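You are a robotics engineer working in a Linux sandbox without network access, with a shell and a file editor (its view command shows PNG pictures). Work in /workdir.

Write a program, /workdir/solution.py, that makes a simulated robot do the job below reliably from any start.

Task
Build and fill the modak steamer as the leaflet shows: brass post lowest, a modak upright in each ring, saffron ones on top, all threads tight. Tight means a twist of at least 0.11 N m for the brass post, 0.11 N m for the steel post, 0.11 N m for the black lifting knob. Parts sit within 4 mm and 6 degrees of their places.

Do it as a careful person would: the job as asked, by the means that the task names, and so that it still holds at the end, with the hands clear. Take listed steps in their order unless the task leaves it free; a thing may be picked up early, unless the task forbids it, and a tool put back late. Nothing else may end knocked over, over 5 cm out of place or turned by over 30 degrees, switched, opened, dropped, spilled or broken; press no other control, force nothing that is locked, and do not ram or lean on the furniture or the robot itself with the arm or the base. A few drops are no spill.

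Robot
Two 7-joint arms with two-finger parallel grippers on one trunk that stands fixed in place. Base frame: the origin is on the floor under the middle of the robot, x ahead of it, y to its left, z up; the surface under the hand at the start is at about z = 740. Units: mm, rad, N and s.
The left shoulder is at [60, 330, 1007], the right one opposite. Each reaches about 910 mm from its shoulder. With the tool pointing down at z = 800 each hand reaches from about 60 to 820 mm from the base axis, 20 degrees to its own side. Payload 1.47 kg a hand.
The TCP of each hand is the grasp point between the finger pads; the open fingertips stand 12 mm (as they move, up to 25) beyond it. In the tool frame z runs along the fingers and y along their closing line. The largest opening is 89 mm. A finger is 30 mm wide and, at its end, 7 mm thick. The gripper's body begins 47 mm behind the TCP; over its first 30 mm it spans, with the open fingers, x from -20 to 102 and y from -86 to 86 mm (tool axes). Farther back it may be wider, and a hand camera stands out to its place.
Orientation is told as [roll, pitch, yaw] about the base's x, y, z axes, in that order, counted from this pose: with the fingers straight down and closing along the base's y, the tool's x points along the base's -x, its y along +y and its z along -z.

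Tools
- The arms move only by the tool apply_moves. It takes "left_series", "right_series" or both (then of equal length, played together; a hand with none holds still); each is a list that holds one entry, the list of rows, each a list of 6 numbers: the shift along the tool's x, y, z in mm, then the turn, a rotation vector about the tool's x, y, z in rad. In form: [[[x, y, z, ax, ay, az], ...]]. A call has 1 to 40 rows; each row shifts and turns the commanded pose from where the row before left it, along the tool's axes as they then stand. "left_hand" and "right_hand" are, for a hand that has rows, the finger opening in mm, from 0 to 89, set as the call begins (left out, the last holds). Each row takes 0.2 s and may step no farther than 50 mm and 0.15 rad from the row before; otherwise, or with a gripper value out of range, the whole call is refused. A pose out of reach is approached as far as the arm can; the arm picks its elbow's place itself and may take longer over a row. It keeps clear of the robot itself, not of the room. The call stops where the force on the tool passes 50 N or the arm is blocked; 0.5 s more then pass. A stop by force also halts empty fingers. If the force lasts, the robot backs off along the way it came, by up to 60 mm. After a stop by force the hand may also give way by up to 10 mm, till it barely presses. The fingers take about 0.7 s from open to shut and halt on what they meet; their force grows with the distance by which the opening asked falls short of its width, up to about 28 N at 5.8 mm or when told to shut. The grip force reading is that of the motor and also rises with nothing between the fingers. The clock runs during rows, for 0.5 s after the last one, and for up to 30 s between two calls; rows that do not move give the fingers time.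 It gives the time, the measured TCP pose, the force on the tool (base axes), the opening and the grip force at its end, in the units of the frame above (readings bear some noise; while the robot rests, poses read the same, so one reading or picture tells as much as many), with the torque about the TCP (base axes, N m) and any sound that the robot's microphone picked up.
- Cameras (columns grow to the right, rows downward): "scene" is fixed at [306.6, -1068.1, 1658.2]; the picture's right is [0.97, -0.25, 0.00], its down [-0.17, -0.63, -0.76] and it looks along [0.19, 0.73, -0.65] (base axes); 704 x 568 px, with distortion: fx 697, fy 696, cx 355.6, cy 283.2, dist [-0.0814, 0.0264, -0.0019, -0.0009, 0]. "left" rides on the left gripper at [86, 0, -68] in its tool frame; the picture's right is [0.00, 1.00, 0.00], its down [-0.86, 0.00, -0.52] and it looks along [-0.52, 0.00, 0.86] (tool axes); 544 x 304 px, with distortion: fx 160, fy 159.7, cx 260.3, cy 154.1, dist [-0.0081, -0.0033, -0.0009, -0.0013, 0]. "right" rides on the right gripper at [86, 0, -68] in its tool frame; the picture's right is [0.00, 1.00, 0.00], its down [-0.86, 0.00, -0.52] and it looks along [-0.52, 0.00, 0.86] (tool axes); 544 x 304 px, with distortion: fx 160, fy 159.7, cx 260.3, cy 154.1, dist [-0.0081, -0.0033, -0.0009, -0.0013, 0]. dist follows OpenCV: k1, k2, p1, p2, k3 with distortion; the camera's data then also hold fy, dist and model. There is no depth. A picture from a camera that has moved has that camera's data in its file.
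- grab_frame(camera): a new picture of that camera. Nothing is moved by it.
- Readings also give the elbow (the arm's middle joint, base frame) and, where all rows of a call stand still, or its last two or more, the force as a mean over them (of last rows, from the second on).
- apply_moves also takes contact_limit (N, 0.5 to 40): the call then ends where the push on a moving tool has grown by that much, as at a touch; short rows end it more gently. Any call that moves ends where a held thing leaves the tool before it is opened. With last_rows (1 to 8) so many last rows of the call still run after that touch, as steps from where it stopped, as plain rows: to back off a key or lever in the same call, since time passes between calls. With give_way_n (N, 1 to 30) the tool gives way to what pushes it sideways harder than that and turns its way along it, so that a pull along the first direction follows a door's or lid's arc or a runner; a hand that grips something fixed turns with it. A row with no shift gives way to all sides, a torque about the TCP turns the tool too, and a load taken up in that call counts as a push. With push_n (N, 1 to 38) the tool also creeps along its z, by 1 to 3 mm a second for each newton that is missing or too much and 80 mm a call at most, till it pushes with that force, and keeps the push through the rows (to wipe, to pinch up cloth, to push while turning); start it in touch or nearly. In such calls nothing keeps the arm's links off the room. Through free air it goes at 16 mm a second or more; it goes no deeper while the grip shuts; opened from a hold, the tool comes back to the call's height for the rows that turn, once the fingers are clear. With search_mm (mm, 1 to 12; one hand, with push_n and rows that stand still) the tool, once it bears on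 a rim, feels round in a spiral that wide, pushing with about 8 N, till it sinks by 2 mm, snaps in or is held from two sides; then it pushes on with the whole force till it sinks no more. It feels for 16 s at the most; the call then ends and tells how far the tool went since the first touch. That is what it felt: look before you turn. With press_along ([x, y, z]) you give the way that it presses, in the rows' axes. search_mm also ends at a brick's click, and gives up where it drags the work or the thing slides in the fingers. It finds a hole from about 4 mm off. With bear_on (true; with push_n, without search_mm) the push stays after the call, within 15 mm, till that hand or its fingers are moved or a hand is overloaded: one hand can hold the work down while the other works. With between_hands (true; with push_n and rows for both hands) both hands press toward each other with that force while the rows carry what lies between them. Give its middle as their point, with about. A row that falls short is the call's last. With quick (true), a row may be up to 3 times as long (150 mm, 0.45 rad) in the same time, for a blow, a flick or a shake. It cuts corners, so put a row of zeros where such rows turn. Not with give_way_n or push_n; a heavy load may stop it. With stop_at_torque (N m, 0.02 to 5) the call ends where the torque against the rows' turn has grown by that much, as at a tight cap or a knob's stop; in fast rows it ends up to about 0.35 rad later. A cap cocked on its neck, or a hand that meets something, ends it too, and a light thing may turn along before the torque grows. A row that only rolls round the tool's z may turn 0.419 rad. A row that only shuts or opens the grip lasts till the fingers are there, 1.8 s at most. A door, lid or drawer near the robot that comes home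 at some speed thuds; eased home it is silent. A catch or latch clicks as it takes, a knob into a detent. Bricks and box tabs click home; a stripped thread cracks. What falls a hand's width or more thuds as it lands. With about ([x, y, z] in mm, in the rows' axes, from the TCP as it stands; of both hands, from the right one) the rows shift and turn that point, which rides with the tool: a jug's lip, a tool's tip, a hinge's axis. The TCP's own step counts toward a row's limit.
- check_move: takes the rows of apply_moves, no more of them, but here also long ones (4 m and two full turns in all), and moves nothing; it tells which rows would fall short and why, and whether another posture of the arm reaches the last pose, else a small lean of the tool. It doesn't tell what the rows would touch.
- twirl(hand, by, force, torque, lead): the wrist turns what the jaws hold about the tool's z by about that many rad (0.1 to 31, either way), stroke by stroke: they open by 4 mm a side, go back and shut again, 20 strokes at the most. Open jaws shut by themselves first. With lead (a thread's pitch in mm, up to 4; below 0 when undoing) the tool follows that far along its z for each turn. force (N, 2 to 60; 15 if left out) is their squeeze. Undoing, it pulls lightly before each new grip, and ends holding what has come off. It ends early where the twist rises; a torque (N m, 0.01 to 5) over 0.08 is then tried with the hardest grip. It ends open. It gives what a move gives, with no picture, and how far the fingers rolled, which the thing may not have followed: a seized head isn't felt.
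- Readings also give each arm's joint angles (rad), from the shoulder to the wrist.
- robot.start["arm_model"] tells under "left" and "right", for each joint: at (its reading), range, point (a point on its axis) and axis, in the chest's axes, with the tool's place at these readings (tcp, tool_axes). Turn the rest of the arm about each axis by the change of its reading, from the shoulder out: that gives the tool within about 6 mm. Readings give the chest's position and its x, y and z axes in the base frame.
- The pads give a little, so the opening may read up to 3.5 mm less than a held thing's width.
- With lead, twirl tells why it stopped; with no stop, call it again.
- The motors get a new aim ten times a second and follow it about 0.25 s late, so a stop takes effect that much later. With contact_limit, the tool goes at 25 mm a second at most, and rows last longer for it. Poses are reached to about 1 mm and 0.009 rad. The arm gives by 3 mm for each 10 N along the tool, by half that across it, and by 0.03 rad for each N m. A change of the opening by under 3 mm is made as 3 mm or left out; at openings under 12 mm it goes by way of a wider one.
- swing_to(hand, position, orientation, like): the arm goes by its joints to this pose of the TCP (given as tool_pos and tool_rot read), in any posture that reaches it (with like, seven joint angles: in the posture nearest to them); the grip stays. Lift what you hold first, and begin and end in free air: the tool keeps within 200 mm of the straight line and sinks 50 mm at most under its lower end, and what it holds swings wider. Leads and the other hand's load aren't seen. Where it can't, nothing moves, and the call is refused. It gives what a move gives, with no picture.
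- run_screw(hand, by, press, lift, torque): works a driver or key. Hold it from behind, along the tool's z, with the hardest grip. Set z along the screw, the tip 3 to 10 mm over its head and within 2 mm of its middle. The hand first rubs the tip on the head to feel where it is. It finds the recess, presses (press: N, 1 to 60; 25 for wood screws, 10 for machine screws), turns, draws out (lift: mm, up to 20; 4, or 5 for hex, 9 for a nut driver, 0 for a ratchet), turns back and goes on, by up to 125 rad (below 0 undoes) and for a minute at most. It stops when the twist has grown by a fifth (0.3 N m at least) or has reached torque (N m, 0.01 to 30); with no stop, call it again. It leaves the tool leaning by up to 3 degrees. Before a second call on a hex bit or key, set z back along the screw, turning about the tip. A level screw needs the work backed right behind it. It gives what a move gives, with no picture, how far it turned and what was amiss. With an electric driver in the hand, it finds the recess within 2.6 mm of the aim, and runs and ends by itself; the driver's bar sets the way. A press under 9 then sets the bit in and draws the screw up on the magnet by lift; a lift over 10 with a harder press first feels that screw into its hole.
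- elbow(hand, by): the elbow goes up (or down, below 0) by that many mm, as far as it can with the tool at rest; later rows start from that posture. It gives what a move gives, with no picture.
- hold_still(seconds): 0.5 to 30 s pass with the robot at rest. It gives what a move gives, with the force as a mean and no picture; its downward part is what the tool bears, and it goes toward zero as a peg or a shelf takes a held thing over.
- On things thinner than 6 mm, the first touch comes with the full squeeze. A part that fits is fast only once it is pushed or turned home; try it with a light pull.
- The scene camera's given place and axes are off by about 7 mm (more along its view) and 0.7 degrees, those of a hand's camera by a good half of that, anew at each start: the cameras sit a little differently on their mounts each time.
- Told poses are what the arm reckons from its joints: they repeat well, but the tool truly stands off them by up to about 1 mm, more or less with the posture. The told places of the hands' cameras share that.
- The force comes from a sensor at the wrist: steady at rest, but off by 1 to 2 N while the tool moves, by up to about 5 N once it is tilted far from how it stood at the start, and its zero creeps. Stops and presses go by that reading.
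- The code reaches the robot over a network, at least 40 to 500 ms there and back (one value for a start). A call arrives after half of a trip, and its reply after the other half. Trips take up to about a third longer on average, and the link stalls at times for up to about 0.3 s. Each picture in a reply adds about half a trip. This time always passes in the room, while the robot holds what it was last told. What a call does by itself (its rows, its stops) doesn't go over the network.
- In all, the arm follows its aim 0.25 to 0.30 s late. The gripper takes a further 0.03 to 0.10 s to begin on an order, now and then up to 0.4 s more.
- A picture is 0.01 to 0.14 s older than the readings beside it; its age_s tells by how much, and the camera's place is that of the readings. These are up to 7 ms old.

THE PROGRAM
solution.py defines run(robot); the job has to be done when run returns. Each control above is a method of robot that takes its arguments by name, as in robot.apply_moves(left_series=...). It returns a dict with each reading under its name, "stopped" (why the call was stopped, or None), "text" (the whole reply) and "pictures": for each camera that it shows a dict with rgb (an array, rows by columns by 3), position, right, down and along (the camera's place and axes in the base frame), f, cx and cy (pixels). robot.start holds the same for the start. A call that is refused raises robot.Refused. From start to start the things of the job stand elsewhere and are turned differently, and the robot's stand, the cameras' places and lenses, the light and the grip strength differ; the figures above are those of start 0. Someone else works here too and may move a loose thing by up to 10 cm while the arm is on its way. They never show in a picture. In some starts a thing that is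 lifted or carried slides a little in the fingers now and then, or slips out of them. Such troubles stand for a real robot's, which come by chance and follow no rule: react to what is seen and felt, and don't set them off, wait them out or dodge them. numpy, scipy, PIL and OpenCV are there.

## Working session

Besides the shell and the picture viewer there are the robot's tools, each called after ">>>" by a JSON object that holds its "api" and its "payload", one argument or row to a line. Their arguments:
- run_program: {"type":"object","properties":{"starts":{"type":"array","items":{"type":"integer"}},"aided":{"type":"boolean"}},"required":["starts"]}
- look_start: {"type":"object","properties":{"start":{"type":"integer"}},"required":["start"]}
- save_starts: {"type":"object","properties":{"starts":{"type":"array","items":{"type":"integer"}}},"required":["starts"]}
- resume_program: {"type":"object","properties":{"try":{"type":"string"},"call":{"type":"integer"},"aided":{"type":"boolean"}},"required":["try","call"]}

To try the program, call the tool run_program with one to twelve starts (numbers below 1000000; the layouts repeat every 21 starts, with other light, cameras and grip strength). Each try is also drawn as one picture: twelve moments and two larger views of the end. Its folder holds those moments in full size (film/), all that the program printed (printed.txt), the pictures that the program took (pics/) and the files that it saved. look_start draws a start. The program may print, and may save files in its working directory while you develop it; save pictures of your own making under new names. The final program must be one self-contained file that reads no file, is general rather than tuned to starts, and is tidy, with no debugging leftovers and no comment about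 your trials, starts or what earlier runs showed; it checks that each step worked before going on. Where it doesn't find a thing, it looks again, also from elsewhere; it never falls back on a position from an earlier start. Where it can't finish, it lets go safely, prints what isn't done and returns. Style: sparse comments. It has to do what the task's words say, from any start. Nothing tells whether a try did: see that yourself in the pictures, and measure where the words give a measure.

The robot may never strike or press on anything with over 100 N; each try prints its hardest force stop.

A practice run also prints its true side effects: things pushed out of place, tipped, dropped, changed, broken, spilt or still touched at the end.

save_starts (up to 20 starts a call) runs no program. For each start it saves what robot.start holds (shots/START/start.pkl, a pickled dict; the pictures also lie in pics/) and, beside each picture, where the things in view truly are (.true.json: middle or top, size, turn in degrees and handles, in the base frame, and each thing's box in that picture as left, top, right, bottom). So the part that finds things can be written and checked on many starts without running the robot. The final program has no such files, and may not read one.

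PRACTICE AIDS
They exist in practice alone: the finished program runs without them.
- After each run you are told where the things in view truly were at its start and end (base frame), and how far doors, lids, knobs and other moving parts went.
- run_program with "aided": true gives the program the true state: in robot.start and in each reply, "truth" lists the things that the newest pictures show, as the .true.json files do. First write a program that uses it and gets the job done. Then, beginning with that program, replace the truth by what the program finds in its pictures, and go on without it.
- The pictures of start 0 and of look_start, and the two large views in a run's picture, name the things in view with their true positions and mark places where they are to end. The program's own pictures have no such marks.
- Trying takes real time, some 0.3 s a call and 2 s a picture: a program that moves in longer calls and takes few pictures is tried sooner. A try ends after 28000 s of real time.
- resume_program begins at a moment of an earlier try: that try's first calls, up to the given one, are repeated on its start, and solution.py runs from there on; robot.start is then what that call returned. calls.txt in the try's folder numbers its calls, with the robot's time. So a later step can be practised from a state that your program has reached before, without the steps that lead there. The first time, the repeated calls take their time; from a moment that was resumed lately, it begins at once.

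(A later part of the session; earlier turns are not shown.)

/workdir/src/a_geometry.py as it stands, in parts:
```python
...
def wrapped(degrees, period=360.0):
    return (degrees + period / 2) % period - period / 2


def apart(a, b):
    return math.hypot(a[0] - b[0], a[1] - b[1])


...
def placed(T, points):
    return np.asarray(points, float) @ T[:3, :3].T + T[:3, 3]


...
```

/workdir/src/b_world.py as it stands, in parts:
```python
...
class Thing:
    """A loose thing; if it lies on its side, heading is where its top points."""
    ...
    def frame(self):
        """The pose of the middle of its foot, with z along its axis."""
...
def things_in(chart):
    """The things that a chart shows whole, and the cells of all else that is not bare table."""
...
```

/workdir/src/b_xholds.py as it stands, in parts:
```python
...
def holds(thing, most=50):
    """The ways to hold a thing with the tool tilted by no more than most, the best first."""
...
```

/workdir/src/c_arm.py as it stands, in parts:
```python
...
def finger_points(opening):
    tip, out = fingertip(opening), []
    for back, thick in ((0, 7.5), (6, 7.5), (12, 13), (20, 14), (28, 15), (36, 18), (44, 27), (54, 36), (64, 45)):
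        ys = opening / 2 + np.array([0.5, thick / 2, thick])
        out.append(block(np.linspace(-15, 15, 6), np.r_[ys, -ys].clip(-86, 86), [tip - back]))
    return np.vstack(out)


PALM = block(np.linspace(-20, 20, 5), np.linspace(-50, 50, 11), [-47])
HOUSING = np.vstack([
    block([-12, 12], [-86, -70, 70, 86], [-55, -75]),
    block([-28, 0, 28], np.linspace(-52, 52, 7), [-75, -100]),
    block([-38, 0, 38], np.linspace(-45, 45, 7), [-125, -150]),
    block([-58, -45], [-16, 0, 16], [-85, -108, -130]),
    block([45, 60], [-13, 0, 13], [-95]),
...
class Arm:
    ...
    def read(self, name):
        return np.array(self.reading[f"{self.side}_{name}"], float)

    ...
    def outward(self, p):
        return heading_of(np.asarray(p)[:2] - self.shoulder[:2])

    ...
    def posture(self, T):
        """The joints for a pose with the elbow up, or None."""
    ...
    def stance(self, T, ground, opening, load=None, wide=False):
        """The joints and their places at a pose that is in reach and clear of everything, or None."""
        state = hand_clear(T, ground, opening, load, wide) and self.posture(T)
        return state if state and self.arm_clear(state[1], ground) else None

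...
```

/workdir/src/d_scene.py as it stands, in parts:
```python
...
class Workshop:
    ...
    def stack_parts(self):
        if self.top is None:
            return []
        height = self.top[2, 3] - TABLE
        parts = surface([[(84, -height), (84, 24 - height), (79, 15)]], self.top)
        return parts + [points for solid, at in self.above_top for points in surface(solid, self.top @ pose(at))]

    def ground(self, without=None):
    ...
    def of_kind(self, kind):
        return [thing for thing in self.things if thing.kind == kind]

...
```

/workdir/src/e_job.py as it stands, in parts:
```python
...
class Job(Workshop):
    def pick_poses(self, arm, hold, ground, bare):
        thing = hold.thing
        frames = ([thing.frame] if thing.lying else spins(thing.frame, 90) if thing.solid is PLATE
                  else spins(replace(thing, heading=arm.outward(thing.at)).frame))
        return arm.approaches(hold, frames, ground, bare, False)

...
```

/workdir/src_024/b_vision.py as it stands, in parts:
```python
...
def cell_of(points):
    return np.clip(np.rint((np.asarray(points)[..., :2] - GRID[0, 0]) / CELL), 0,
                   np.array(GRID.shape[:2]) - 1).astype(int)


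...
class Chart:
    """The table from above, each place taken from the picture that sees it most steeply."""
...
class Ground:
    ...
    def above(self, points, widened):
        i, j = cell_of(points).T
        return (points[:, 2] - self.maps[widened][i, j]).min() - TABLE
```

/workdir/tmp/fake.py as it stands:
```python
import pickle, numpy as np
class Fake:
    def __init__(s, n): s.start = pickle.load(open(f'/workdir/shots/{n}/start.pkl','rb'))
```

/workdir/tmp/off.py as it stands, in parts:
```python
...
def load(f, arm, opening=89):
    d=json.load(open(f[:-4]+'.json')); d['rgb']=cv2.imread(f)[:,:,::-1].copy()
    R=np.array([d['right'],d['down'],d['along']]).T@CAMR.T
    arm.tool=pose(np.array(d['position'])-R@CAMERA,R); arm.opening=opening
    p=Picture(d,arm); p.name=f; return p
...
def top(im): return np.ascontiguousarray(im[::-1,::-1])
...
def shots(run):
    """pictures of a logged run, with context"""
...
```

>>> {"api": "run_program", "payload": {
  "starts": [0,3,6,1,2,4]
}}

```text
start 0: the program ran to its end; ended at 1490 s after 726 calls; force stops 0; side effects: none; picture: runs/025_start0/film.png
truly, at the start (base frame, mm): steamer base middle [620.0, -50.0, 763.0], turned -90.0 degrees; steamer plate middle [507.0, 173.0, 747.0], turned -123.0 degrees; white modak middle [519.0, -171.0, 761.0], turned -167.0 degrees; white modak middle [734.0, -297.0, 761.0], turned -178.0 degrees; white modak middle [564.0, -367.0, 761.0], turned 107.0 degrees; white modak middle [611.0, -184.0, 761.0], turned 165.0 degrees; steamer plate middle [696.0, 435.0, 747.0], turned -34.0 degrees; white modak middle [745.0, -29.0, 761.0], turned 79.0 degrees; white modak middle [509.0, -440.0, 761.0], turned -174.0 degrees; white modak middle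 [812.0, -293.0, 761.0], turned -104.0 degrees; white modak middle [781.0, -218.0, 761.0], turned 0.0 degrees; steamer plate middle [760.0, 190.0, 747.0], turned -65.0 degrees; saffron modak middle [455.0, -246.0, 761.0], turned 47.0 degrees; saffron modak middle [420.0, -364.0, 761.0], turned -63.0 degrees; saffron modak middle [689.0, -449.0, 761.0], turned -5.0 degrees; saffron modak middle [449.0, -12.0, 761.0], turned -53.0 degrees
truly, at the end (base frame, mm): steamer base middle [623.0, -47.0, 763.0], turned -94.0 degrees; steamer plate middle [623.0, -47.0, 779.0], turned -94.0 degrees; white modak middle [573.0, -42.0, 796.0], turned 168.0 degrees; white modak middle [636.0, 1.0, 857.0], turned -105.0 degrees; white modak middle [674.0, -59.0, 857.0], turned 97.0 degrees; white modak middle [619.0, -97.0, 796.0], turned -155.0 degrees; steamer plate middle [624.0, -48.0, 840.0], turned -13.0 degrees; white modak middle [673.0, -50.0, 796.0], turned 51.0 degrees; white modak middle [627.0, 3.0, 796.0], turned -76.0 degrees; white modak middle [576.0, -35.0, 857.0], turned -109.0 degrees; white modak middle [613.0, -95.0, 857.0], turned 66.0 degrees; steamer plate middle [624.0, -48.0, 901.0], turned -112.0 degrees; saffron modak middle [643.0, -2.0, 918.0], turned 102.0 degrees; saffron modak middle [670.0, -66.0, 918.0], turned -80.0 degrees; saffron modak middle [577.0, -27.0, 918.0], turned -17.0 degrees; saffron modak middle [604.0, -94.0, 918.0], turned -26.0 degrees
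calls 726 pics 122 t 1489.9

start 3: the program ran to its end; ended at 617 s after 291 calls; force stops 0; side effects: none; picture: runs/025_start3/film.png
truly, at the start (base frame, mm): steamer base middle [613.0, 64.0, 763.0], turned -91.0 degrees; steamer plate middle [543.0, 284.0, 747.0], turned -170.0 degrees; white modak middle [757.0, -132.0, 761.0], turned 105.0 degrees; white modak middle [670.0, -108.0, 761.0], turned 67.0 degrees; white modak middle [754.0, -212.0, 761.0], turned 113.0 degrees; white modak middle [532.0, -268.0, 761.0], turned 162.0 degrees; steamer plate middle [518.0, 514.0, 747.0], turned 94.0 degrees; white modak middle [667.0, -200.0, 761.0], turned 80.0 degrees; white modak middle [605.0, -363.0, 761.0], turned 164.0 degrees; white modak middle [472.0, -60.0, 761.0], turned 157.0 degrees; white modak middle [565.0, -84.0, 761.0], turned 33.0 degrees; steamer plate middle [864.0, 339.0, 747.0], turned -12.0 degrees; saffron modak middle [475.0, 47.0, 761.0], turned 58.0 degrees; saffron modak middle [355.0, -166.0, 761.0], turned -148.0 degrees; saffron modak middle [496.0, -337.0, 761.0], turned 152.0 degrees; saffron modak middle [759.0, -321.0, 761.0], turned 106.0 degrees
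truly, at the end (base frame, mm): steamer base middle [613.0, 62.0, 763.0], turned -89.0 degrees; steamer plate middle [613.0, 63.0, 779.0], turned -177.0 degrees; white modak middle [757.0, -132.0, 761.0], turned 105.0 degrees; white modak middle [670.0, -108.0, 761.0], turned 67.0 degrees; white modak middle [754.0, -212.0, 761.0], turned 113.0 degrees; white modak middle [664.0, 64.0, 796.0], turned 158.0 degrees; steamer plate middle [613.0, 62.0, 840.0], turned 3.0 degrees; white modak middle [667.0, -200.0, 761.0], turned 80.0 degrees; white modak middle [562.0, 59.0, 796.0], turned 177.0 degrees; white modak middle [615.0, 12.0, 796.0], turned 101.0 degrees; steamer plate middle [864.0, 339.0, 747.0], turned -12.0 degrees; saffron modak middle [475.0, 47.0, 761.0], turned 58.0 degrees; saffron modak middle [355.0, -166.0, 761.0], turned -148.0 degrees; saffron modak middle [496.0, -337.0, 761.0], turned 152.0 degrees; saffron modak middle [759.0, -321.0, 761.0], turned 106.0 degrees; brass post middle [613.0, 62.0, 811.0], turned 23.0 degrees
steel post: cannot get at the steel post
steel post: cannot get at the steel post
steel post: cannot get at the steel post
steel post: cannot get at the steel post
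steel post: cannot get at the steel post
not done: steel post
calls 291 pics 68 t 616.9

start 6: the program ran to its end; ended at 147 s after 98 calls; force stops 0; side effects: none; picture: runs/025_start6/film.png
truly, at the start (base frame, mm): steamer base middle [620.0, 0.0, 763.0], turned -90.0 degrees; steamer plate middle [546.0, 208.0, 747.0], turned -6.0 degrees; white modak middle [647.0, -164.0, 761.0], turned 33.0 degrees; white modak middle [400.0, -28.0, 761.0], turned -95.0 degrees; white modak middle [560.0, -213.0, 761.0], turned 10.0 degrees; white modak middle [742.0, -343.0, 761.0], turned 85.0 degrees; steamer plate middle [618.0, 467.0, 747.0], turned -93.0 degrees; white modak middle [473.0, -118.0, 761.0], turned 40.0 degrees; white modak middle [774.0, -207.0, 761.0], turned -39.0 degrees; white modak middle [814.0, -98.0, 761.0], turned 123.0 degrees; white modak middle [661.0, -294.0, 761.0], turned -53.0 degrees; steamer plate middle [781.0, 228.0, 747.0], turned -40.0 degrees; saffron modak middle [539.0, -129.0, 761.0], turned -173.0 degrees; saffron modak middle [583.0, -301.0, 761.0], turned 165.0 degrees; saffron modak middle [399.0, -230.0, 761.0], turned 52.0 degrees; saffron modak middle [694.0, -452.0, 761.0], turned 63.0 degrees
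truly, at the end (base frame, mm): steamer base middle [620.0, 0.0, 763.0], turned -90.0 degrees; steamer plate middle [610.0, 170.0, 747.0], turned -12.0 degrees; white modak middle [647.0, -164.0, 761.0], turned 33.0 degrees; white modak middle [400.0, -28.0, 761.0], turned -95.0 degrees; white modak middle [560.0, -213.0, 761.0], turned 10.0 degrees; white modak middle [742.0, -343.0, 761.0], turned 85.0 degrees; steamer plate middle [618.0, 467.0, 747.0], turned -93.0 degrees; white modak middle [473.0, -118.0, 761.0], turned 40.0 degrees; white modak middle [774.0, -207.0, 761.0], turned -39.0 degrees; white modak middle [814.0, -98.0, 761.0], turned 123.0 degrees; white modak middle [661.0, -294.0, 761.0], turned -53.0 degrees; steamer plate middle [781.0, 228.0, 747.0], turned -40.0 degrees; saffron modak middle [539.0, -129.0, 761.0], turned -173.0 degrees; saffron modak middle [583.0, -301.0, 761.0], turned 165.0 degrees; saffron modak middle [399.0, -230.0, 761.0], turned 52.0 degrees; saffron modak middle [694.0, -452.0, 761.0], turned 63.0 degrees
plate under the brass post: stopped in row 5 (left hand): the held thing left the tool; the commanded pose is now the measured one
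plate under the brass post: missed the plate
plate under the brass post: lost sight of the plate
plate under the brass post: lost sight of the plate
plate under the brass post: lost sight of the plate
not done: plate under the brass post
calls 98 pics 37 t 147.2

start 1: the program ran to its end; ended at 1541 s after 763 calls; force stops 0; side effects: none; picture: runs/025_start1/film.png
truly, at the start (base frame, mm): steamer base middle [698.0, 94.0, 763.0], turned 0.0 degrees; steamer plate middle [546.0, 318.0, 747.0], turned -99.0 degrees; white modak middle [562.0, -24.0, 761.0], turned -97.0 degrees; white modak middle [766.0, -76.0, 761.0], turned 136.0 degrees; white modak middle [654.0, -138.0, 761.0], turned 47.0 degrees; white modak middle [836.0, -202.0, 761.0], turned -142.0 degrees; steamer plate middle [732.0, 579.0, 747.0], turned 7.0 degrees; white modak middle [870.0, -48.0, 761.0], turned 87.0 degrees; white modak middle [758.0, -249.0, 761.0], turned -163.0 degrees; white modak middle [712.0, -355.0, 761.0], turned -103.0 degrees; white modak middle [632.0, -354.0, 761.0], turned -115.0 degrees; steamer plate middle [803.0, 340.0, 747.0], turned -49.0 degrees; saffron modak middle [498.0, 89.0, 761.0], turned -129.0 degrees; saffron modak middle [560.0, -233.0, 761.0], turned 109.0 degrees; saffron modak middle [472.0, -88.0, 761.0], turned -98.0 degrees; saffron modak middle [467.0, -233.0, 761.0], turned -77.0 degrees
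truly, at the end (base frame, mm): steamer base middle [699.0, 91.0, 763.0], turned -4.0 degrees; steamer plate middle [698.0, 91.0, 779.0], turned -93.0 degrees; white modak middle [701.0, 141.0, 796.0], turned -154.0 degrees; white modak middle [697.0, 40.0, 796.0], turned -168.0 degrees; white modak middle [650.0, 92.0, 796.0], turned 26.0 degrees; white modak middle [689.0, 41.0, 857.0], turned -73.0 degrees; steamer plate middle [698.0, 91.0, 840.0], turned -101.0 degrees; white modak middle [650.0, 100.0, 857.0], turned 40.0 degrees; white modak middle [710.0, 138.0, 857.0], turned -130.0 degrees; white modak middle [747.0, 81.0, 857.0], turned -143.0 degrees; white modak middle [749.0, 87.0, 796.0], turned -157.0 degrees; steamer plate middle [698.0, 92.0, 901.0], turned -101.0 degrees; saffron modak middle [498.0, 89.0, 761.0], turned -129.0 degrees; saffron modak middle [560.0, -233.0, 761.0], turned 109.0 degrees; saffron modak middle [472.0, -88.0, 761.0], turned -98.0 degrees; saffron modak middle [465.0, -174.0, 761.0], turned -77.0 degrees
brass post: stopped in row 5 (left hand): the held thing left the tool; the commanded pose is now the measured one
brass post: stopped in row 2 (right hand): the held thing left the tool; the commanded pose is now the measured one
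white modak 1 round the steel post: found no clear way
white modak 3 round the steel post: stopped in row 4 (right hand): the held thing left the tool; the commanded pose is now the measured one
knob: cannot get at the knob
knob: cannot get at the knob
knob: cannot get at the knob
knob: cannot get at the knob
knob: cannot get at the knob
not done: knob
calls 763 pics 165 t 1541.0

start 2: the program ran to its end; ended at 1346 s after 596 calls; force stops 0; side effects: none; picture: runs/025_start2/film.png
truly, at the start (base frame, mm): steamer base middle [620.0, 150.0, 763.0], turned -90.0 degrees; steamer plate middle [536.0, 360.0, 747.0], turned -90.0 degrees; white modak middle [775.0, -19.0, 761.0], turned -78.0 degrees; white modak middle [695.0, -173.0, 761.0], turned 47.0 degrees; white modak middle [557.0, -294.0, 761.0], turned -49.0 degrees; white modak middle [529.0, -30.0, 761.0], turned 176.0 degrees; steamer plate middle [560.0, 641.0, 747.0], turned 2.0 degrees; white modak middle [609.0, -165.0, 761.0], turned -37.0 degrees; white modak middle [488.0, -95.0, 761.0], turned -56.0 degrees; white modak middle [473.0, 121.0, 761.0], turned 166.0 degrees; white modak middle [677.0, -245.0, 761.0], turned 109.0 degrees; steamer plate middle [811.0, 365.0, 747.0], turned -73.0 degrees; saffron modak middle [468.0, 207.0, 761.0], turned -83.0 degrees; saffron modak middle [719.0, -96.0, 761.0], turned -127.0 degrees; saffron modak middle [793.0, -184.0, 761.0], turned -105.0 degrees; saffron modak middle [701.0, -6.0, 761.0], turned 120.0 degrees
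truly, at the end (base frame, mm): steamer base middle [622.0, 146.0, 763.0], turned -100.0 degrees; steamer plate middle [622.0, 146.0, 779.0], turned 170.0 degrees; white modak middle [575.0, 158.0, 857.0], turned -109.0 degrees; white modak middle [608.0, 97.0, 857.0], turned 107.0 degrees; white modak middle [573.0, 153.0, 796.0], turned -61.0 degrees; white modak middle [613.0, 95.0, 796.0], turned 114.0 degrees; steamer plate middle [622.0, 146.0, 840.0], turned -107.0 degrees; white modak middle [670.0, 130.0, 857.0], turned -12.0 degrees; white modak middle [631.0, 194.0, 796.0], turned -103.0 degrees; white modak middle [671.0, 136.0, 796.0], turned -178.0 degrees; white modak middle [637.0, 193.0, 857.0], turned 146.0 degrees; steamer plate middle [622.0, 146.0, 901.0], turned -107.0 degrees; saffron modak middle [468.0, 207.0, 761.0], turned -83.0 degrees; saffron modak middle [719.0, -96.0, 761.0], turned -127.0 degrees; saffron modak middle [793.0, -184.0, 761.0], turned -105.0 degrees; saffron modak middle [701.0, -6.0, 761.0], turned 120.0 degrees
knob: lost sight of the knob
knob: lost sight of the knob
knob: lost sight of the knob
knob: lost sight of the knob
knob: lost sight of the knob
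not done: knob
calls 596 pics 102 t 1346.2

start 4: the program ran to its end; ended at 667 s after 324 calls; force stops 0; side effects: none; picture: runs/025_start4/film.png
truly, at the start (base frame, mm): steamer base middle [629.0, 101.0, 763.0], turned -91.0 degrees; steamer plate middle [541.0, 329.0, 747.0], turned -86.0 degrees; white modak middle [646.0, -109.0, 761.0], turned -165.0 degrees; white modak middle [796.0, -79.0, 761.0], turned 76.0 degrees; white modak middle [397.0, -130.0, 761.0], turned -74.0 degrees; white modak middle [558.0, -79.0, 761.0], turned -132.0 degrees; steamer plate middle [681.0, 586.0, 747.0], turned 132.0 degrees; white modak middle [439.0, 195.0, 761.0], turned -70.0 degrees; white modak middle [733.0, -149.0, 761.0], turned 2.0 degrees; white modak middle [645.0, -209.0, 761.0], turned -128.0 degrees; white modak middle [733.0, -64.0, 761.0], turned -178.0 degrees; steamer plate middle [770.0, 327.0, 747.0], turned -35.0 degrees; saffron modak middle [482.0, -27.0, 761.0], turned 30.0 degrees; saffron modak middle [404.0, 36.0, 761.0], turned -59.0 degrees; saffron modak middle [556.0, -197.0, 761.0], turned 120.0 degrees; saffron modak middle [474.0, -258.0, 761.0], turned -51.0 degrees
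truly, at the end (base frame, mm): steamer base middle [629.0, 100.0, 763.0], turned -94.0 degrees; steamer plate middle [628.0, 100.0, 779.0], turned 178.0 degrees; white modak middle [646.0, -109.0, 761.0], turned -165.0 degrees; white modak middle [796.0, -79.0, 761.0], turned 76.0 degrees; white modak middle [679.0, 98.0, 796.0], turned -21.0 degrees; white modak middle [627.0, 51.0, 796.0], turned 175.0 degrees; steamer plate middle [628.0, 100.0, 840.0], turned -3.0 degrees; white modak middle [631.0, 149.0, 796.0], turned -142.0 degrees; white modak middle [733.0, -149.0, 761.0], turned 2.0 degrees; white modak middle [578.0, 103.0, 796.0], turned -141.0 degrees; white modak middle [733.0, -64.0, 761.0], turned -178.0 degrees; steamer plate middle [770.0, 327.0, 747.0], turned -35.0 degrees; saffron modak middle [482.0, -27.0, 761.0], turned 30.0 degrees; saffron modak middle [404.0, 36.0, 761.0], turned -59.0 degrees; saffron modak middle [556.0, -197.0, 761.0], turned 120.0 degrees; saffron modak middle [474.0, -258.0, 761.0], turned -51.0 degrees
steel post: cannot get at the steel post
steel post: cannot get at the steel post
steel post: cannot get at the steel post
steel post: cannot get at the steel post
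steel post: cannot get at the steel post
not done: steel post
calls 324 pics 69 t 667.3
```

View /workdir/runs/025_start0/film.png

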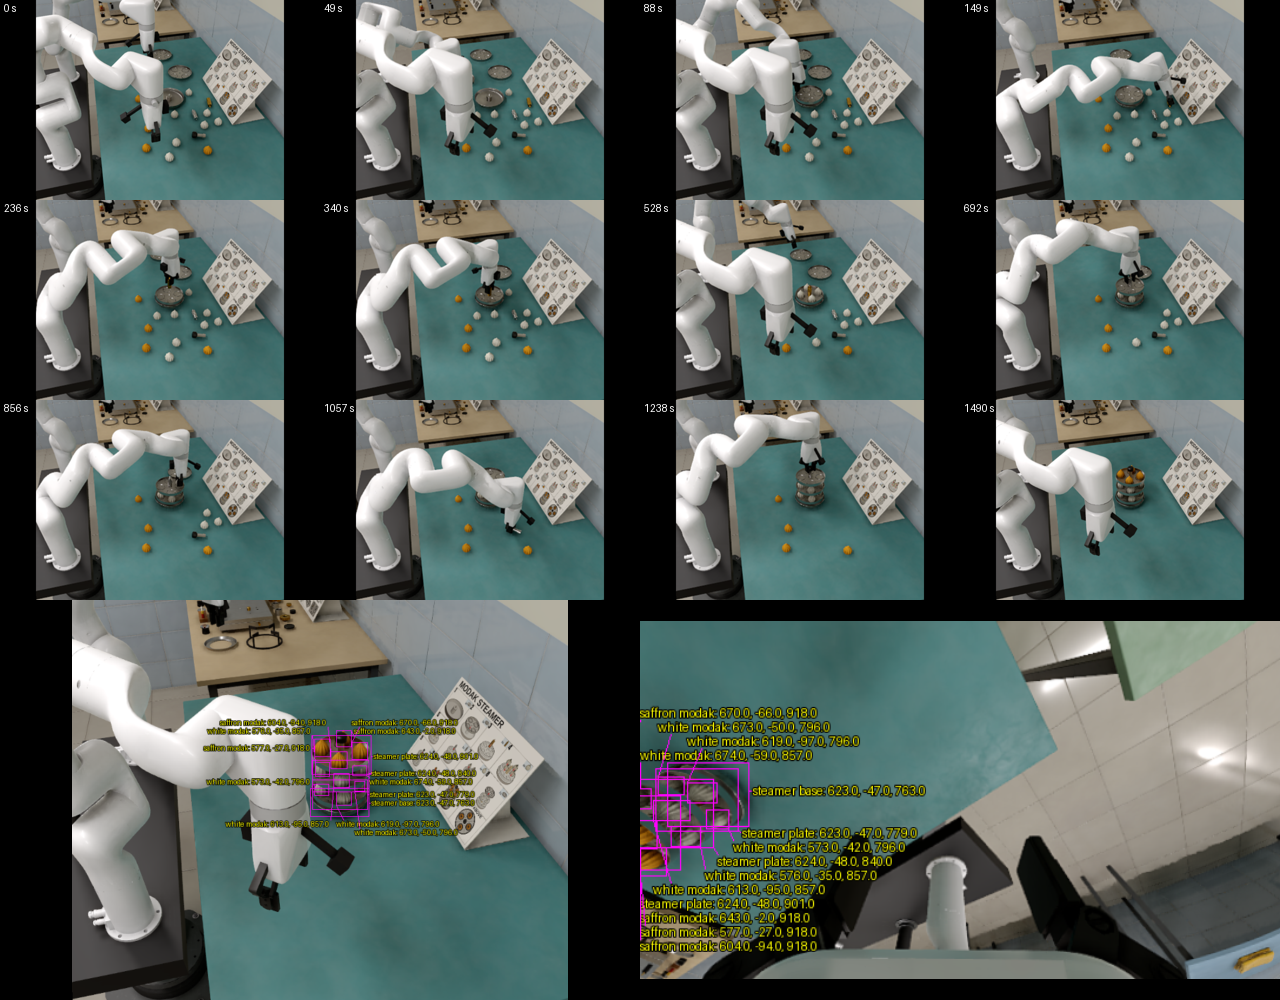

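```bash
cd /workdir; ls runs/025_start0/film; cat > tmp/scr.py <<'E'
import sys,re
for run in sys.argv[1:]:
    on=False
    for l in open(f'/workdir/runs/{run}/log.txt'):
        if '> seat' in l: seat=[]; on='seat'
        elif '> run' in l: on=True; print('\n'+run,'seat',*seat,end=' : ')
        elif on and ('> add_' in l or '!!' in l or '> let_go' in l):
            if '!!' in l: print(l.strip()[:40])
            on=False
        elif on and ' F ' in l:
            m=re.search(r"apply . (\d+) (\{.*?\})? ?\[(.*?)\] F \[(.*?)\] Tz (\S+) w (\S+)",l)
            if not m: continue
            n,o,p,F,T,w=m.groups(); o=o or ''; fz=F.split(',')[2].strip(); z=p.split(',')[2].strip()
            if on=='seat': seat+=[z] if '2.5' in o else []
            elif 'push_n' in o: print(f"{'S' if 'STOP' in l else ''}{n}:{T}/{float(fz):.0f}",end=' ')
            if 'sound' in l or 'heard' in l: print(l[-60:])
print()
E
python3 tmp/scr.py 025_start{0,1,2,3,4}
```

```text
00_0s.png
01_49s.png
02_88s.png
03_149s.png
04_236s.png
05_340s.png
06_528s.png
07_692s.png
08_856s.png
09_1057s.png
10_1238s.png
11_1490s.png

025_start0 seat 836.2 838.4 831.3 : 13:0.02/4 27:0.01/6 27:0.02/4 27:0.02/5 26:0.02/5 27:0.02/6 27:0.02/4 S27:-0.1/2 1:0.23/3 1:0.24/4 1:0.25/5 
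025_start0 seat 898.3 899.8 898.4 898.3 898.6 892.8 : 14:0.02/4 27:0.03/7 27:0.03/5 26:0.03/5 27:0.02/6 27:0.01/3 27:0.03/5 S27:-0.08/2 1:0.17/3 1:0.16/5 1:0.16/4 1:0.18/4 1:0.12/5 1:0.19/4 1:0.2/6 
025_start0 seat 971.2 972.8 967.8 : 14:0.03/4 27:0.03/5 27:0.04/5 26:0.0/4 26:0.05/4 27:0.04/5 27:0.04/4 27:0.04/5 27:0.04/4 27:0.03/4 26:0.03/5 S26:-0.03/0 1:0.12/4 1:0.14/3 1:0.15/5 1:0.16/5 1:0.21/5 1:0.22/5 
025_start1 seat 832.1 : 14:0.01/4 27:0.01/5 27:0.01/5 27:0.01/5 27:0.0/4 26:0.0/4 27:0.01/4 S27:-0.12/0 1:0.17/2 1:0.22/4 1:0.24/5 
025_start1 seat 895.4 901.0 900.6 902.2 901.6 900.7 895.2 : 14:0.0/5 27:0.0/5 27:-0.01/4 27:0.0/5 26:0.0/5 26:0.01/6 26:0.0/5 S27:-0.06/-0 1:0.09/3 1:0.13/4 1:0.12/5 1:0.14/5 1:0.16/5 1:0.22/5 
025_start2 seat 838.3 839.3 837.1 832.5 : 13:0.02/4 27:0.03/4 27:0.01/3 26:0.0/3 27:0.01/4 27:0.03/6 27:0.02/5 S27:0.06/2 1:0.09/4 1:0.14/5 1:0.2/4 1:0.23/4 
025_start2 seat 900.1 900.2 898.8 893.0 : 13:0.0/4 27:0.01/3 27:0.0/4 26:0.01/5 26:-0.01/3 27:0.0/4 27:0.01/4 S26:-0.08/1 1:0.11/3 1:0.11/5 1:0.16/5 1:0.15/5 
025_start3 seat 832.5 : 13:0.03/5 27:0.01/5 27:0.02/4 27:0.01/6 27:0.02/5 27:0.02/5 27:0.02/3 S26:-0.08/1 1:0.2/3 1:0.19/5 1:0.19/3 
025_start4 seat 831.8 : 13:0.03/3 27:0.01/6 27:0.02/6 27:0.02/6 27:0.03/4 27:0.03/4 27:0.02/4 S27:-0.02/0 1:0.14/3 1:0.16/5 1:0.2/5 1:0.2/4 
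```

```bash
cd /workdir && ls start0/pics; python3 -c "
import cv2
im=cv2.imread('start0/pics/000_left.png'); print(im.shape); cv2.imwrite('tmp/o.png',cv2.resize(im,None,fx=2,fy=2,interpolation=cv2.INTER_CUBIC))"; head -c 700 shots/0/pics/000_left.true.json
```

```text
000_left.json
000_left.png
000_right.json
000_right.png
000_scene.json
000_scene.png
(304, 544, 3)
{"time_s": 0.0, "things": [{"name": "steamer base", "centre": [620.0, -50.0, 763.0], "size": [166.0, 166.0, 46.0], "yaw": -90.0, "tilt": 0, "foot_top_z": [740.0, 786.0], "box": [203, 117, 277, 182]}, {"name": "steamer plate", "centre": [507.0, 173.0, 747.0], "size": [156.0, 156.0, 15.0], "yaw": -123.0, "tilt": 0, "foot_top_z": [740.0, 755.0], "box": [309, 56, 393, 138]}, {"name": "white modak", "centre": [519.0, -171.0, 761.0], "size": [40.0, 40.0, 43.0], "yaw": -167.0, "tilt": 0, "foot_top_z": [740.0, 783.0], "box": [165, 96, 188, 117]}, {"name": "white modak", "centre": [734.0, -297.0, 761.0], "size": [40.0, 40.0, 43.0], "yaw": -178.0, "tilt": 0, "foot_top_z": [740.0, 783.0], "box": [142, 
```

View /workdir/tmp/o.png

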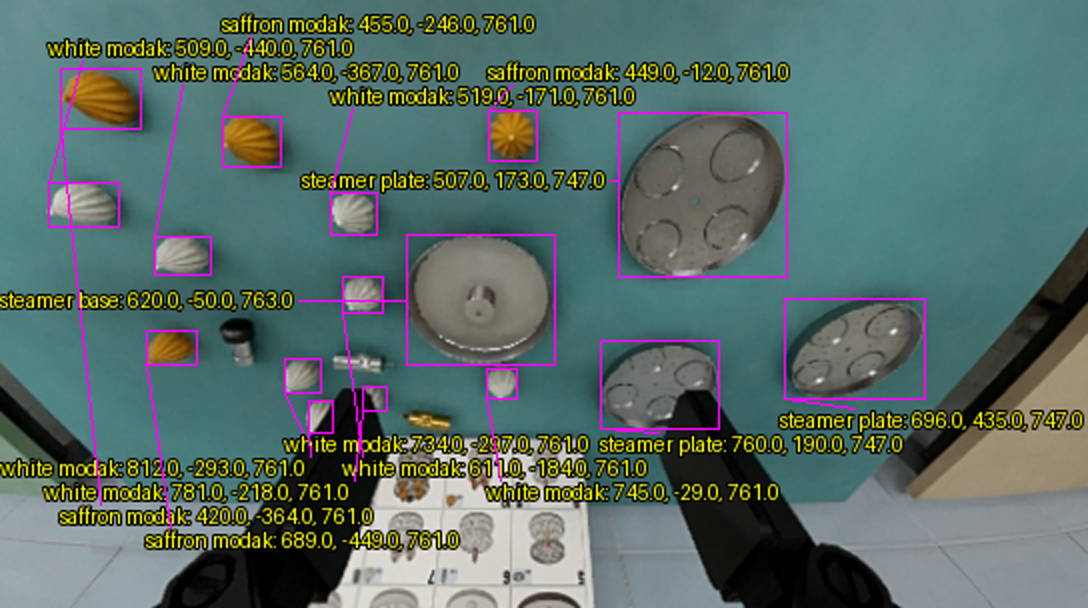

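```bash
cd /workdir && cat > tmp/lg.sh <<'E'
#!/bin/bash
# lg.sh run pattern nth before after [width]
n=$(grep -n "$2" runs/$1/log.txt | sed -n "$3p" | cut -d: -f1); sed -n "$((n-$4)),$((n+$5))p" runs/$1/log.txt | sed "s/^ *//; s/apply //; s/stopped in row/row/; s/(.* hand): the //; s/'//g; s/contact_limit/cl/; s/stop_at_torque/tq/; s/  */ /g; s/ Tz [-0-9.]*//; s/left_hand\|right_hand/h/" | cut -c1-${6:-125}
E
chmod +x tmp/lg.sh; tmp/lg.sh 025_start6 "> pick" 1 0 12; echo; tmp/lg.sh 025_start6 "> add_plate" 2 0 60 | grep -v "^#.* F .*t[0-9]* $"; for n in 1 2 3; do tmp/lg.sh 025_start1 "STOP.*held thing" $n 3 0 170; done
```

```text
> pick left hold(plate@545.3,208.4 h174 w3)
#41 l 4 {h: 20.2} [478.2, 224.2, 857.9] F [0.1, 0.0, -0.1] w 19.5 0.0 t68 
#42 l 8 [605.3, 256.1, 798.0] F [0.1, -0.1, 0.0] w 19.5 0.1 t70 
#43 pic 18
#44 l 6 {cl: 3} [605.7, 256.0, 771.2] F [0.2, -0.2, 0.2] w 19.5 0.0 t72 
#45 l 4 {h: 0.0} [605.7, 255.9, 771.2] F [0.2, -0.3, 0.0] w 3.1 20.6 t74 
#46 l 2 [604.6, 256.8, 797.6] F [0.2, 0.0, -1.8] w 3.6 20.3 t75 
< fetch left
> plate_in_hand left
#47 pic 19
holes (39, T[545.07 211.23 761.78][ 2.3 -2.4 -6.6])
< plate_in_hand T[545.07 211.23 761.78][ 2.3 -2.4 -6.6]
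> inspect left base@619.5,-1.2 h0

> add_plate
> inspect left base@619.0,-3.0 h0
#71 pic 29
holes None
fit base@619.4,0.7 h0 0.011
< inspect base@619.4,0.7 h0
> fetch plate .
> inspect left plate@548.3,178.8 h0
#73 pic 30
holes (40, T[547.26 178.63 740. ][ 0. 0. 167.1])
< inspect plate@547.3,178.6 h167
> plan plate@547.3,178.6 h167 .
< plan plan(left tilt 0 w3 -> None)
> pick left hold(plate@547.3,178.6 h167 w3)
#76 pic 31
!! missed the plate
!! missed the plate
!! missed the plate
> recover
> add_plate
> inspect left base@619.4,0.7 h0
#83 pic 32
holes None
fit base@619.1,0.0 h0 0.020
< inspect base@619.1,0.0 h0
> fetch plate .
> inspect left plate@547.3,178.6 h167
#85 pic 33
holes None
!! lost sight of the plate
!! lost sight of the plate
!! lost sight of the plate
> recover
> add_plate
> inspect left base@619.1,0.0 h0
#88 pic 34
holes None
fit base@619.1,0.1 h0 0.019
< inspect base@619.1,0.1 h0
> fetch plate .
> inspect left plate@547.3,178.6 h167
#90 pic 35
holes None
!! lost sight of the plate
!! lost sight of the plate
!! lost sight of the plate
> recover
#124 l 4 [440.3, 194.1, 848.2] F [0.6, 0.2, -1.1] w 22.0 26.2 t235 
< fetch left
> find_stack left
#125 l 20 [507.5, 179.9, 849.6] F [0.7, -0.1, -0.2] w 0.0 21.1 t237 STOP row 5 held thing left the tool; the commanded pose is now the measured one
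#172 pic 59
#173 r 6 {cl: 3} [499.7, 160.7, 767.4] F [-0.5, 0.2, 0.5] w 38.4 0.0 t316 
#174 r 4 {h: 0.0} [499.8, 160.5, 768.6] F [-0.5, 0.3, 0.2] w 22.0 25.9 t318 
#175 r 2 [501.2, 160.6, 798.0] F [-0.8, 0.1, -0.2] w 0.0 20.8 t319 STOP row 2 held thing left the tool; the commanded pose is now the measured one
#331 l 4 [562.4, -25.7, 817.2] F [0.1, 0.3, 0.5] w 52.4 0.1 t678 
#332 pic 87
#333 l 10 {cl: 3} [562.3, -25.5, 768.8] F [0.5, 0.4, -0.3] w 52.4 0.0 t681 
#334 l 4 {h: 38.2} [562.3, -25.6, 768.9] F [0.6, 0.3, -0.2] w 40.5 0.0 t683 STOP row 4 held thing left the tool; the commanded pose is now the measured one
```

```bash
cd /workdir && cat >> tmp/off.py <<'E'
def job_at(run,p):
    """a Job as it was when a picture was taken"""
    j=Job.__new__(Job); s=p.info; j.things=[Thing(*t) for t in s['things']]; j.top=s['top']; j.above_top=s['above']; j.scenery=np.load(run+'/scenery.npz')['s']
    class R: start=Fake(int(run.split('start')[-1])%21).start
    j.arms=[Arm(R,'left'),Arm(R,'right')]; j.working=j.arms[0]
    for a in j.arms: a.calibrated=True
    return j
def chart_view(j,ps,c,r=200,k=2):
    ch=Chart(ps,j.stack_parts()); th,rest=things_in(ch); (i0,j0),(i1,j1)=cell_of(np.array(c[:2])-r),cell_of(np.array(c[:2])+r)
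    a=ch.rgb.clip(0,255).astype(np.uint8)[...,::-1].copy(); b=np.dstack([(ch.cover*200).astype(np.uint8)]*3); b[rest,2]=255; b[~ch.seen]=(90,0,0)
    return np.hstack([cv2.resize(top(x[i0:i1,j0:j1]),None,fx=k,fy=k,interpolation=cv2.INTER_NEAREST) for x in(a,b)]),[(t.kind,t.at.round(),round(t.heading),t.lying) for t in th if apart(t.at,c)<r]
E
cat > tmp/v1.py <<'E'
exec(open('/workdir/tmp/off.py').read())
rows=[]
for run,n,c in (('025_start6',33,(600,130)),('025_start2',102,None)):
    run='/workdir/runs/'+run; P=shots(run); p=P[n-1]; j=job_at(run,p)
    c=c or j.of_kind('knob')[0].at
    v,t=chart_view(j,[p],c); print(t,[(t.kind,t.at.round(),t.heading,t.lying) for t in j.things if apart(t.at,c)<130]); rows.append(np.hstack([v,cv2.resize(p.rgb[...,::-1],(716,400))]))
cv2.imwrite('tmp/o.png',np.vstack(rows))
E
python3 tmp/v1.py; tmp/lg.sh 025_start2 "> add_rod knob" 1 0 12
```

```text
[] [('plate', array([547., 179.]), 167.05910902337163, False)]
[('saffron modak', array([468., 206.]), 0, False)] [('knob', array([343.,  79.]), -136.62656092494333, True)]
> add_rod knob
> fetch knob .
> inspect left knob@592.3,228.8 h-162
#580 l 4 {h: 89.0} [584.4, 213.5, 951.5] F [-0.2, 0.6, 0.1] w 88.9 0.0 t1316 
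#581 l 24 [577.2, 302.1, 852.9] F [-0.1, 0.8, 0.2] w 88.9 0.2 t1321 
#582 pic 98
fit knob@604.1,213.8 h0 1.000
!! lost sight of the knob
!! lost sight of the knob
!! lost sight of the knob
> recover
#583 l 5 [577.0, 302.6, 903.1] F [-0.2, 0.7, 0.0] w 88.9 0.0 t1324 
> add_rod knobTraceback (most recent call last):
  File "/workdir/tmp/v1.py", line 6, in <module>
    v,t=chart_view(j,[p],c); print(t,[(t.kind,t.at.round(),t.heading,t.lying) for t in j.things if apart(t.at,c)<130]); rows.append(np.hstack([v,cv2.resize(p.rgb[...,::-1],(716,400))]))
                                                                                                                                    ~~~~~~~~~^^^^^^^^^^^^^^^^^^^^^^^^^^^^^^^^^^^^^^^^^^^
    return _nx.concatenate(arrs, 1, dtype=dtype, casting=casting)
           ~~~~~~~~~~~~~~~^^^^^^^^^^^^^^^^^^^^^^^^^^^^^^^^^^^^^^^
ValueError: all the input array dimensions except for the concatenation axis must match exactly, but along dimension 0, the array at index 0 has size 394 and the array at index 1 has size 400
```

View /workdir/tmp/o.png

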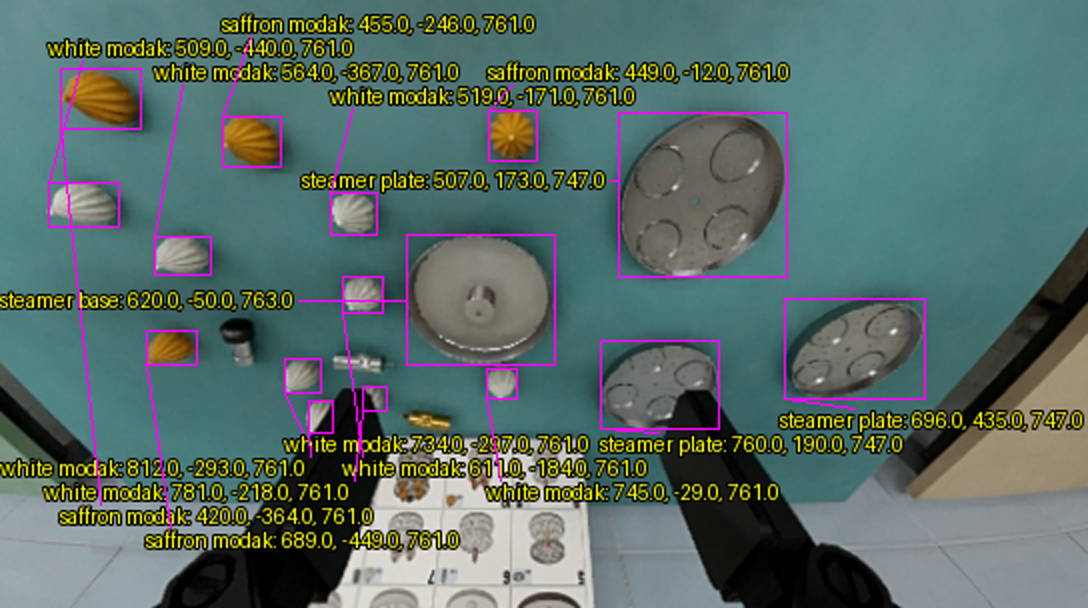

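```bash
cd /workdir && sed -i 's/cv2.resize(top(x\[i0:i1,j0:j1\]),None,fx=k,fy=k,/cv2.resize(top(x[i0:i1,j0:j1]),(400,400),/' tmp/off.py && cat > tmp/v1.py <<'E'
exec(open('/workdir/tmp/off.py').read())
rows=[]
for run,n,c in (('025_start6',33,(600,130)),('025_start2',98,(592,229)),('025_start2',102,(343,79))):
    run='/workdir/runs/'+run; P=shots(run); p=P[n-1]; j=job_at(run,p)
    v,t=chart_view(j,[p],c); print(t); rows.append(np.hstack([v,cv2.resize(p.rgb[...,::-1],(716,400))]))
cv2.imwrite('tmp/o.png',np.vstack(rows))
old=None
for k,p in enumerate(P):
    kn=[(t[1].round().tolist(),t[3]) for t in p.info['things'] if t[0]=='knob']
    if kn!=old: print(k+1,p.info['ctx'][-1:],kn); old=kn
E
python3 tmp/v1.py
```

```text
[]
[('saffron modak', array([468., 206.]), 0, False)]
[('saffron modak', array([468., 206.]), 0, False)]
1 ['survey'] []
10 ['calibrate'] [([346.0, 71.0], True)]
16 ['inspect'] [([342.0, 77.0], True)]
18 ['pick'] [([592.0, 229.0], np.False_), ([342.0, 77.0], True)]
29 ['calibrate'] [([344.0, 81.0], True), ([592.0, 229.0], np.False_)]
36 ['inspect'] [([343.0, 79.0], True), ([592.0, 229.0], np.False_)]
```

View /workdir/tmp/o.png

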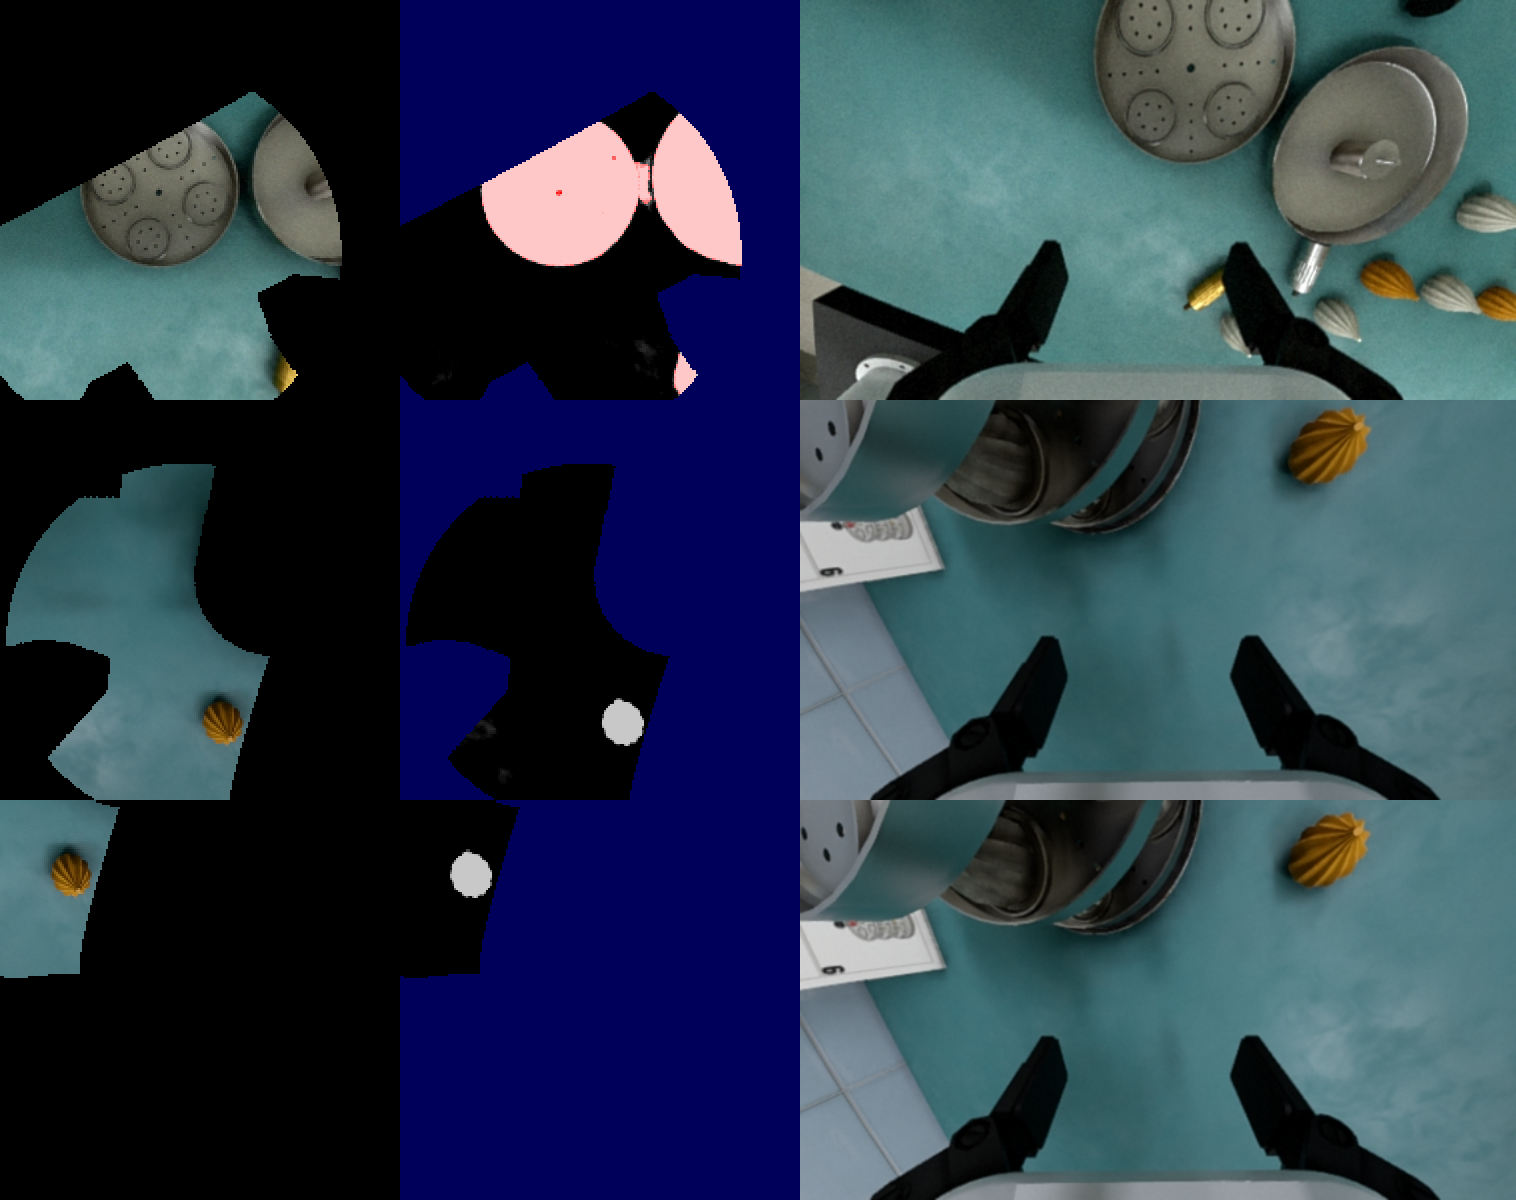

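```bash
cd /workdir && cat > tmp/v2.py <<'E'
exec(open('/workdir/tmp/off.py').read())
rows=[]
for run,kind in (('025_start3','steel post'),('025_start4','steel post'),('025_start1','knob')):
    run='/workdir/runs/'+run; P=shots(run); p=P[-1]; j=job_at(run,p); t=j.of_kind(kind)[0]
    g=j.ground(); bare=j.ground(t)
    print(kind,t.at,t.heading,t.lying,[(round(apart(a.shoulder,t.at)),round(wrapped(t.heading-a.outward(t.at)))) for a in j.arms])
    from collections import Counter
    C=Counter()
    for h in holds(t):
        T=t.frame@h.grip
        for a in j.arms:
            if not a.posture(T): C['reach']+=1; continue
            f=bare.above(placed(T,finger_points(h.opening)),2)>1; pa=bare.above(placed(T,PALM),2)>1; ho=bare.above(placed(T,HOUSING),10)>4
            C[(a.side,'end' if h.width>60 else 'rough' if h.rough else 'side','f' if not f else 'p' if not pa else 'h' if not ho else 'arm' if not a.stance(T,bare,h.opening) else 'hover' if not j.pick_poses(a,h,g,bare) else 'ok')]+=1
    print(dict(C))
    (i0,j0),(i1,j1)=cell_of(t.at-200),cell_of(t.at+200)
    hm=cv2.applyColorMap(np.clip(np.sqrt(g.heights)*16,0,255).astype(np.uint8),cv2.COLORMAP_TURBO)
    rows.append(np.hstack([cv2.resize(top(hm[i0:i1,j0:j1]),(400,400),interpolation=0),cv2.resize(p.rgb[...,::-1],(716,400))]))
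cv2.imwrite('tmp/o.png',cv2.resize(np.vstack(rows),None,fx=.8,fy=.8,interpolation=cv2.INTER_AREA))
E
python3 tmp/v2.py
```

```text
steel post [ 841.3  -146.58] 58.69702097807462 True [(915, 90), (802, 45)]
{'reach': 313, ('right', 'side', 'f'): 5, ('right', 'end', 'f'): 5, ('right', 'rough', 'f'): 13}
steel post [771.98 144.43] 326.2588103273599 True [(736, -19), (856, -67)]
{'reach': 287, ('left', 'side', 'h'): 2, ('left', 'side', 'f'): 6, ('left', 'end', 'f'): 11, ('right', 'end', 'f'): 1, ('left', 'rough', 'h'): 6, ('left', 'rough', 'f'): 23}
knob [864.13 147.8 ] -157.9878811714958 True [(824, -145), (935, 171)]
{'reach': 317, ('left', 'side', 'f'): 7, ('left', 'rough', 'f'): 8, ('left', 'rough', 'h'): 4}
```

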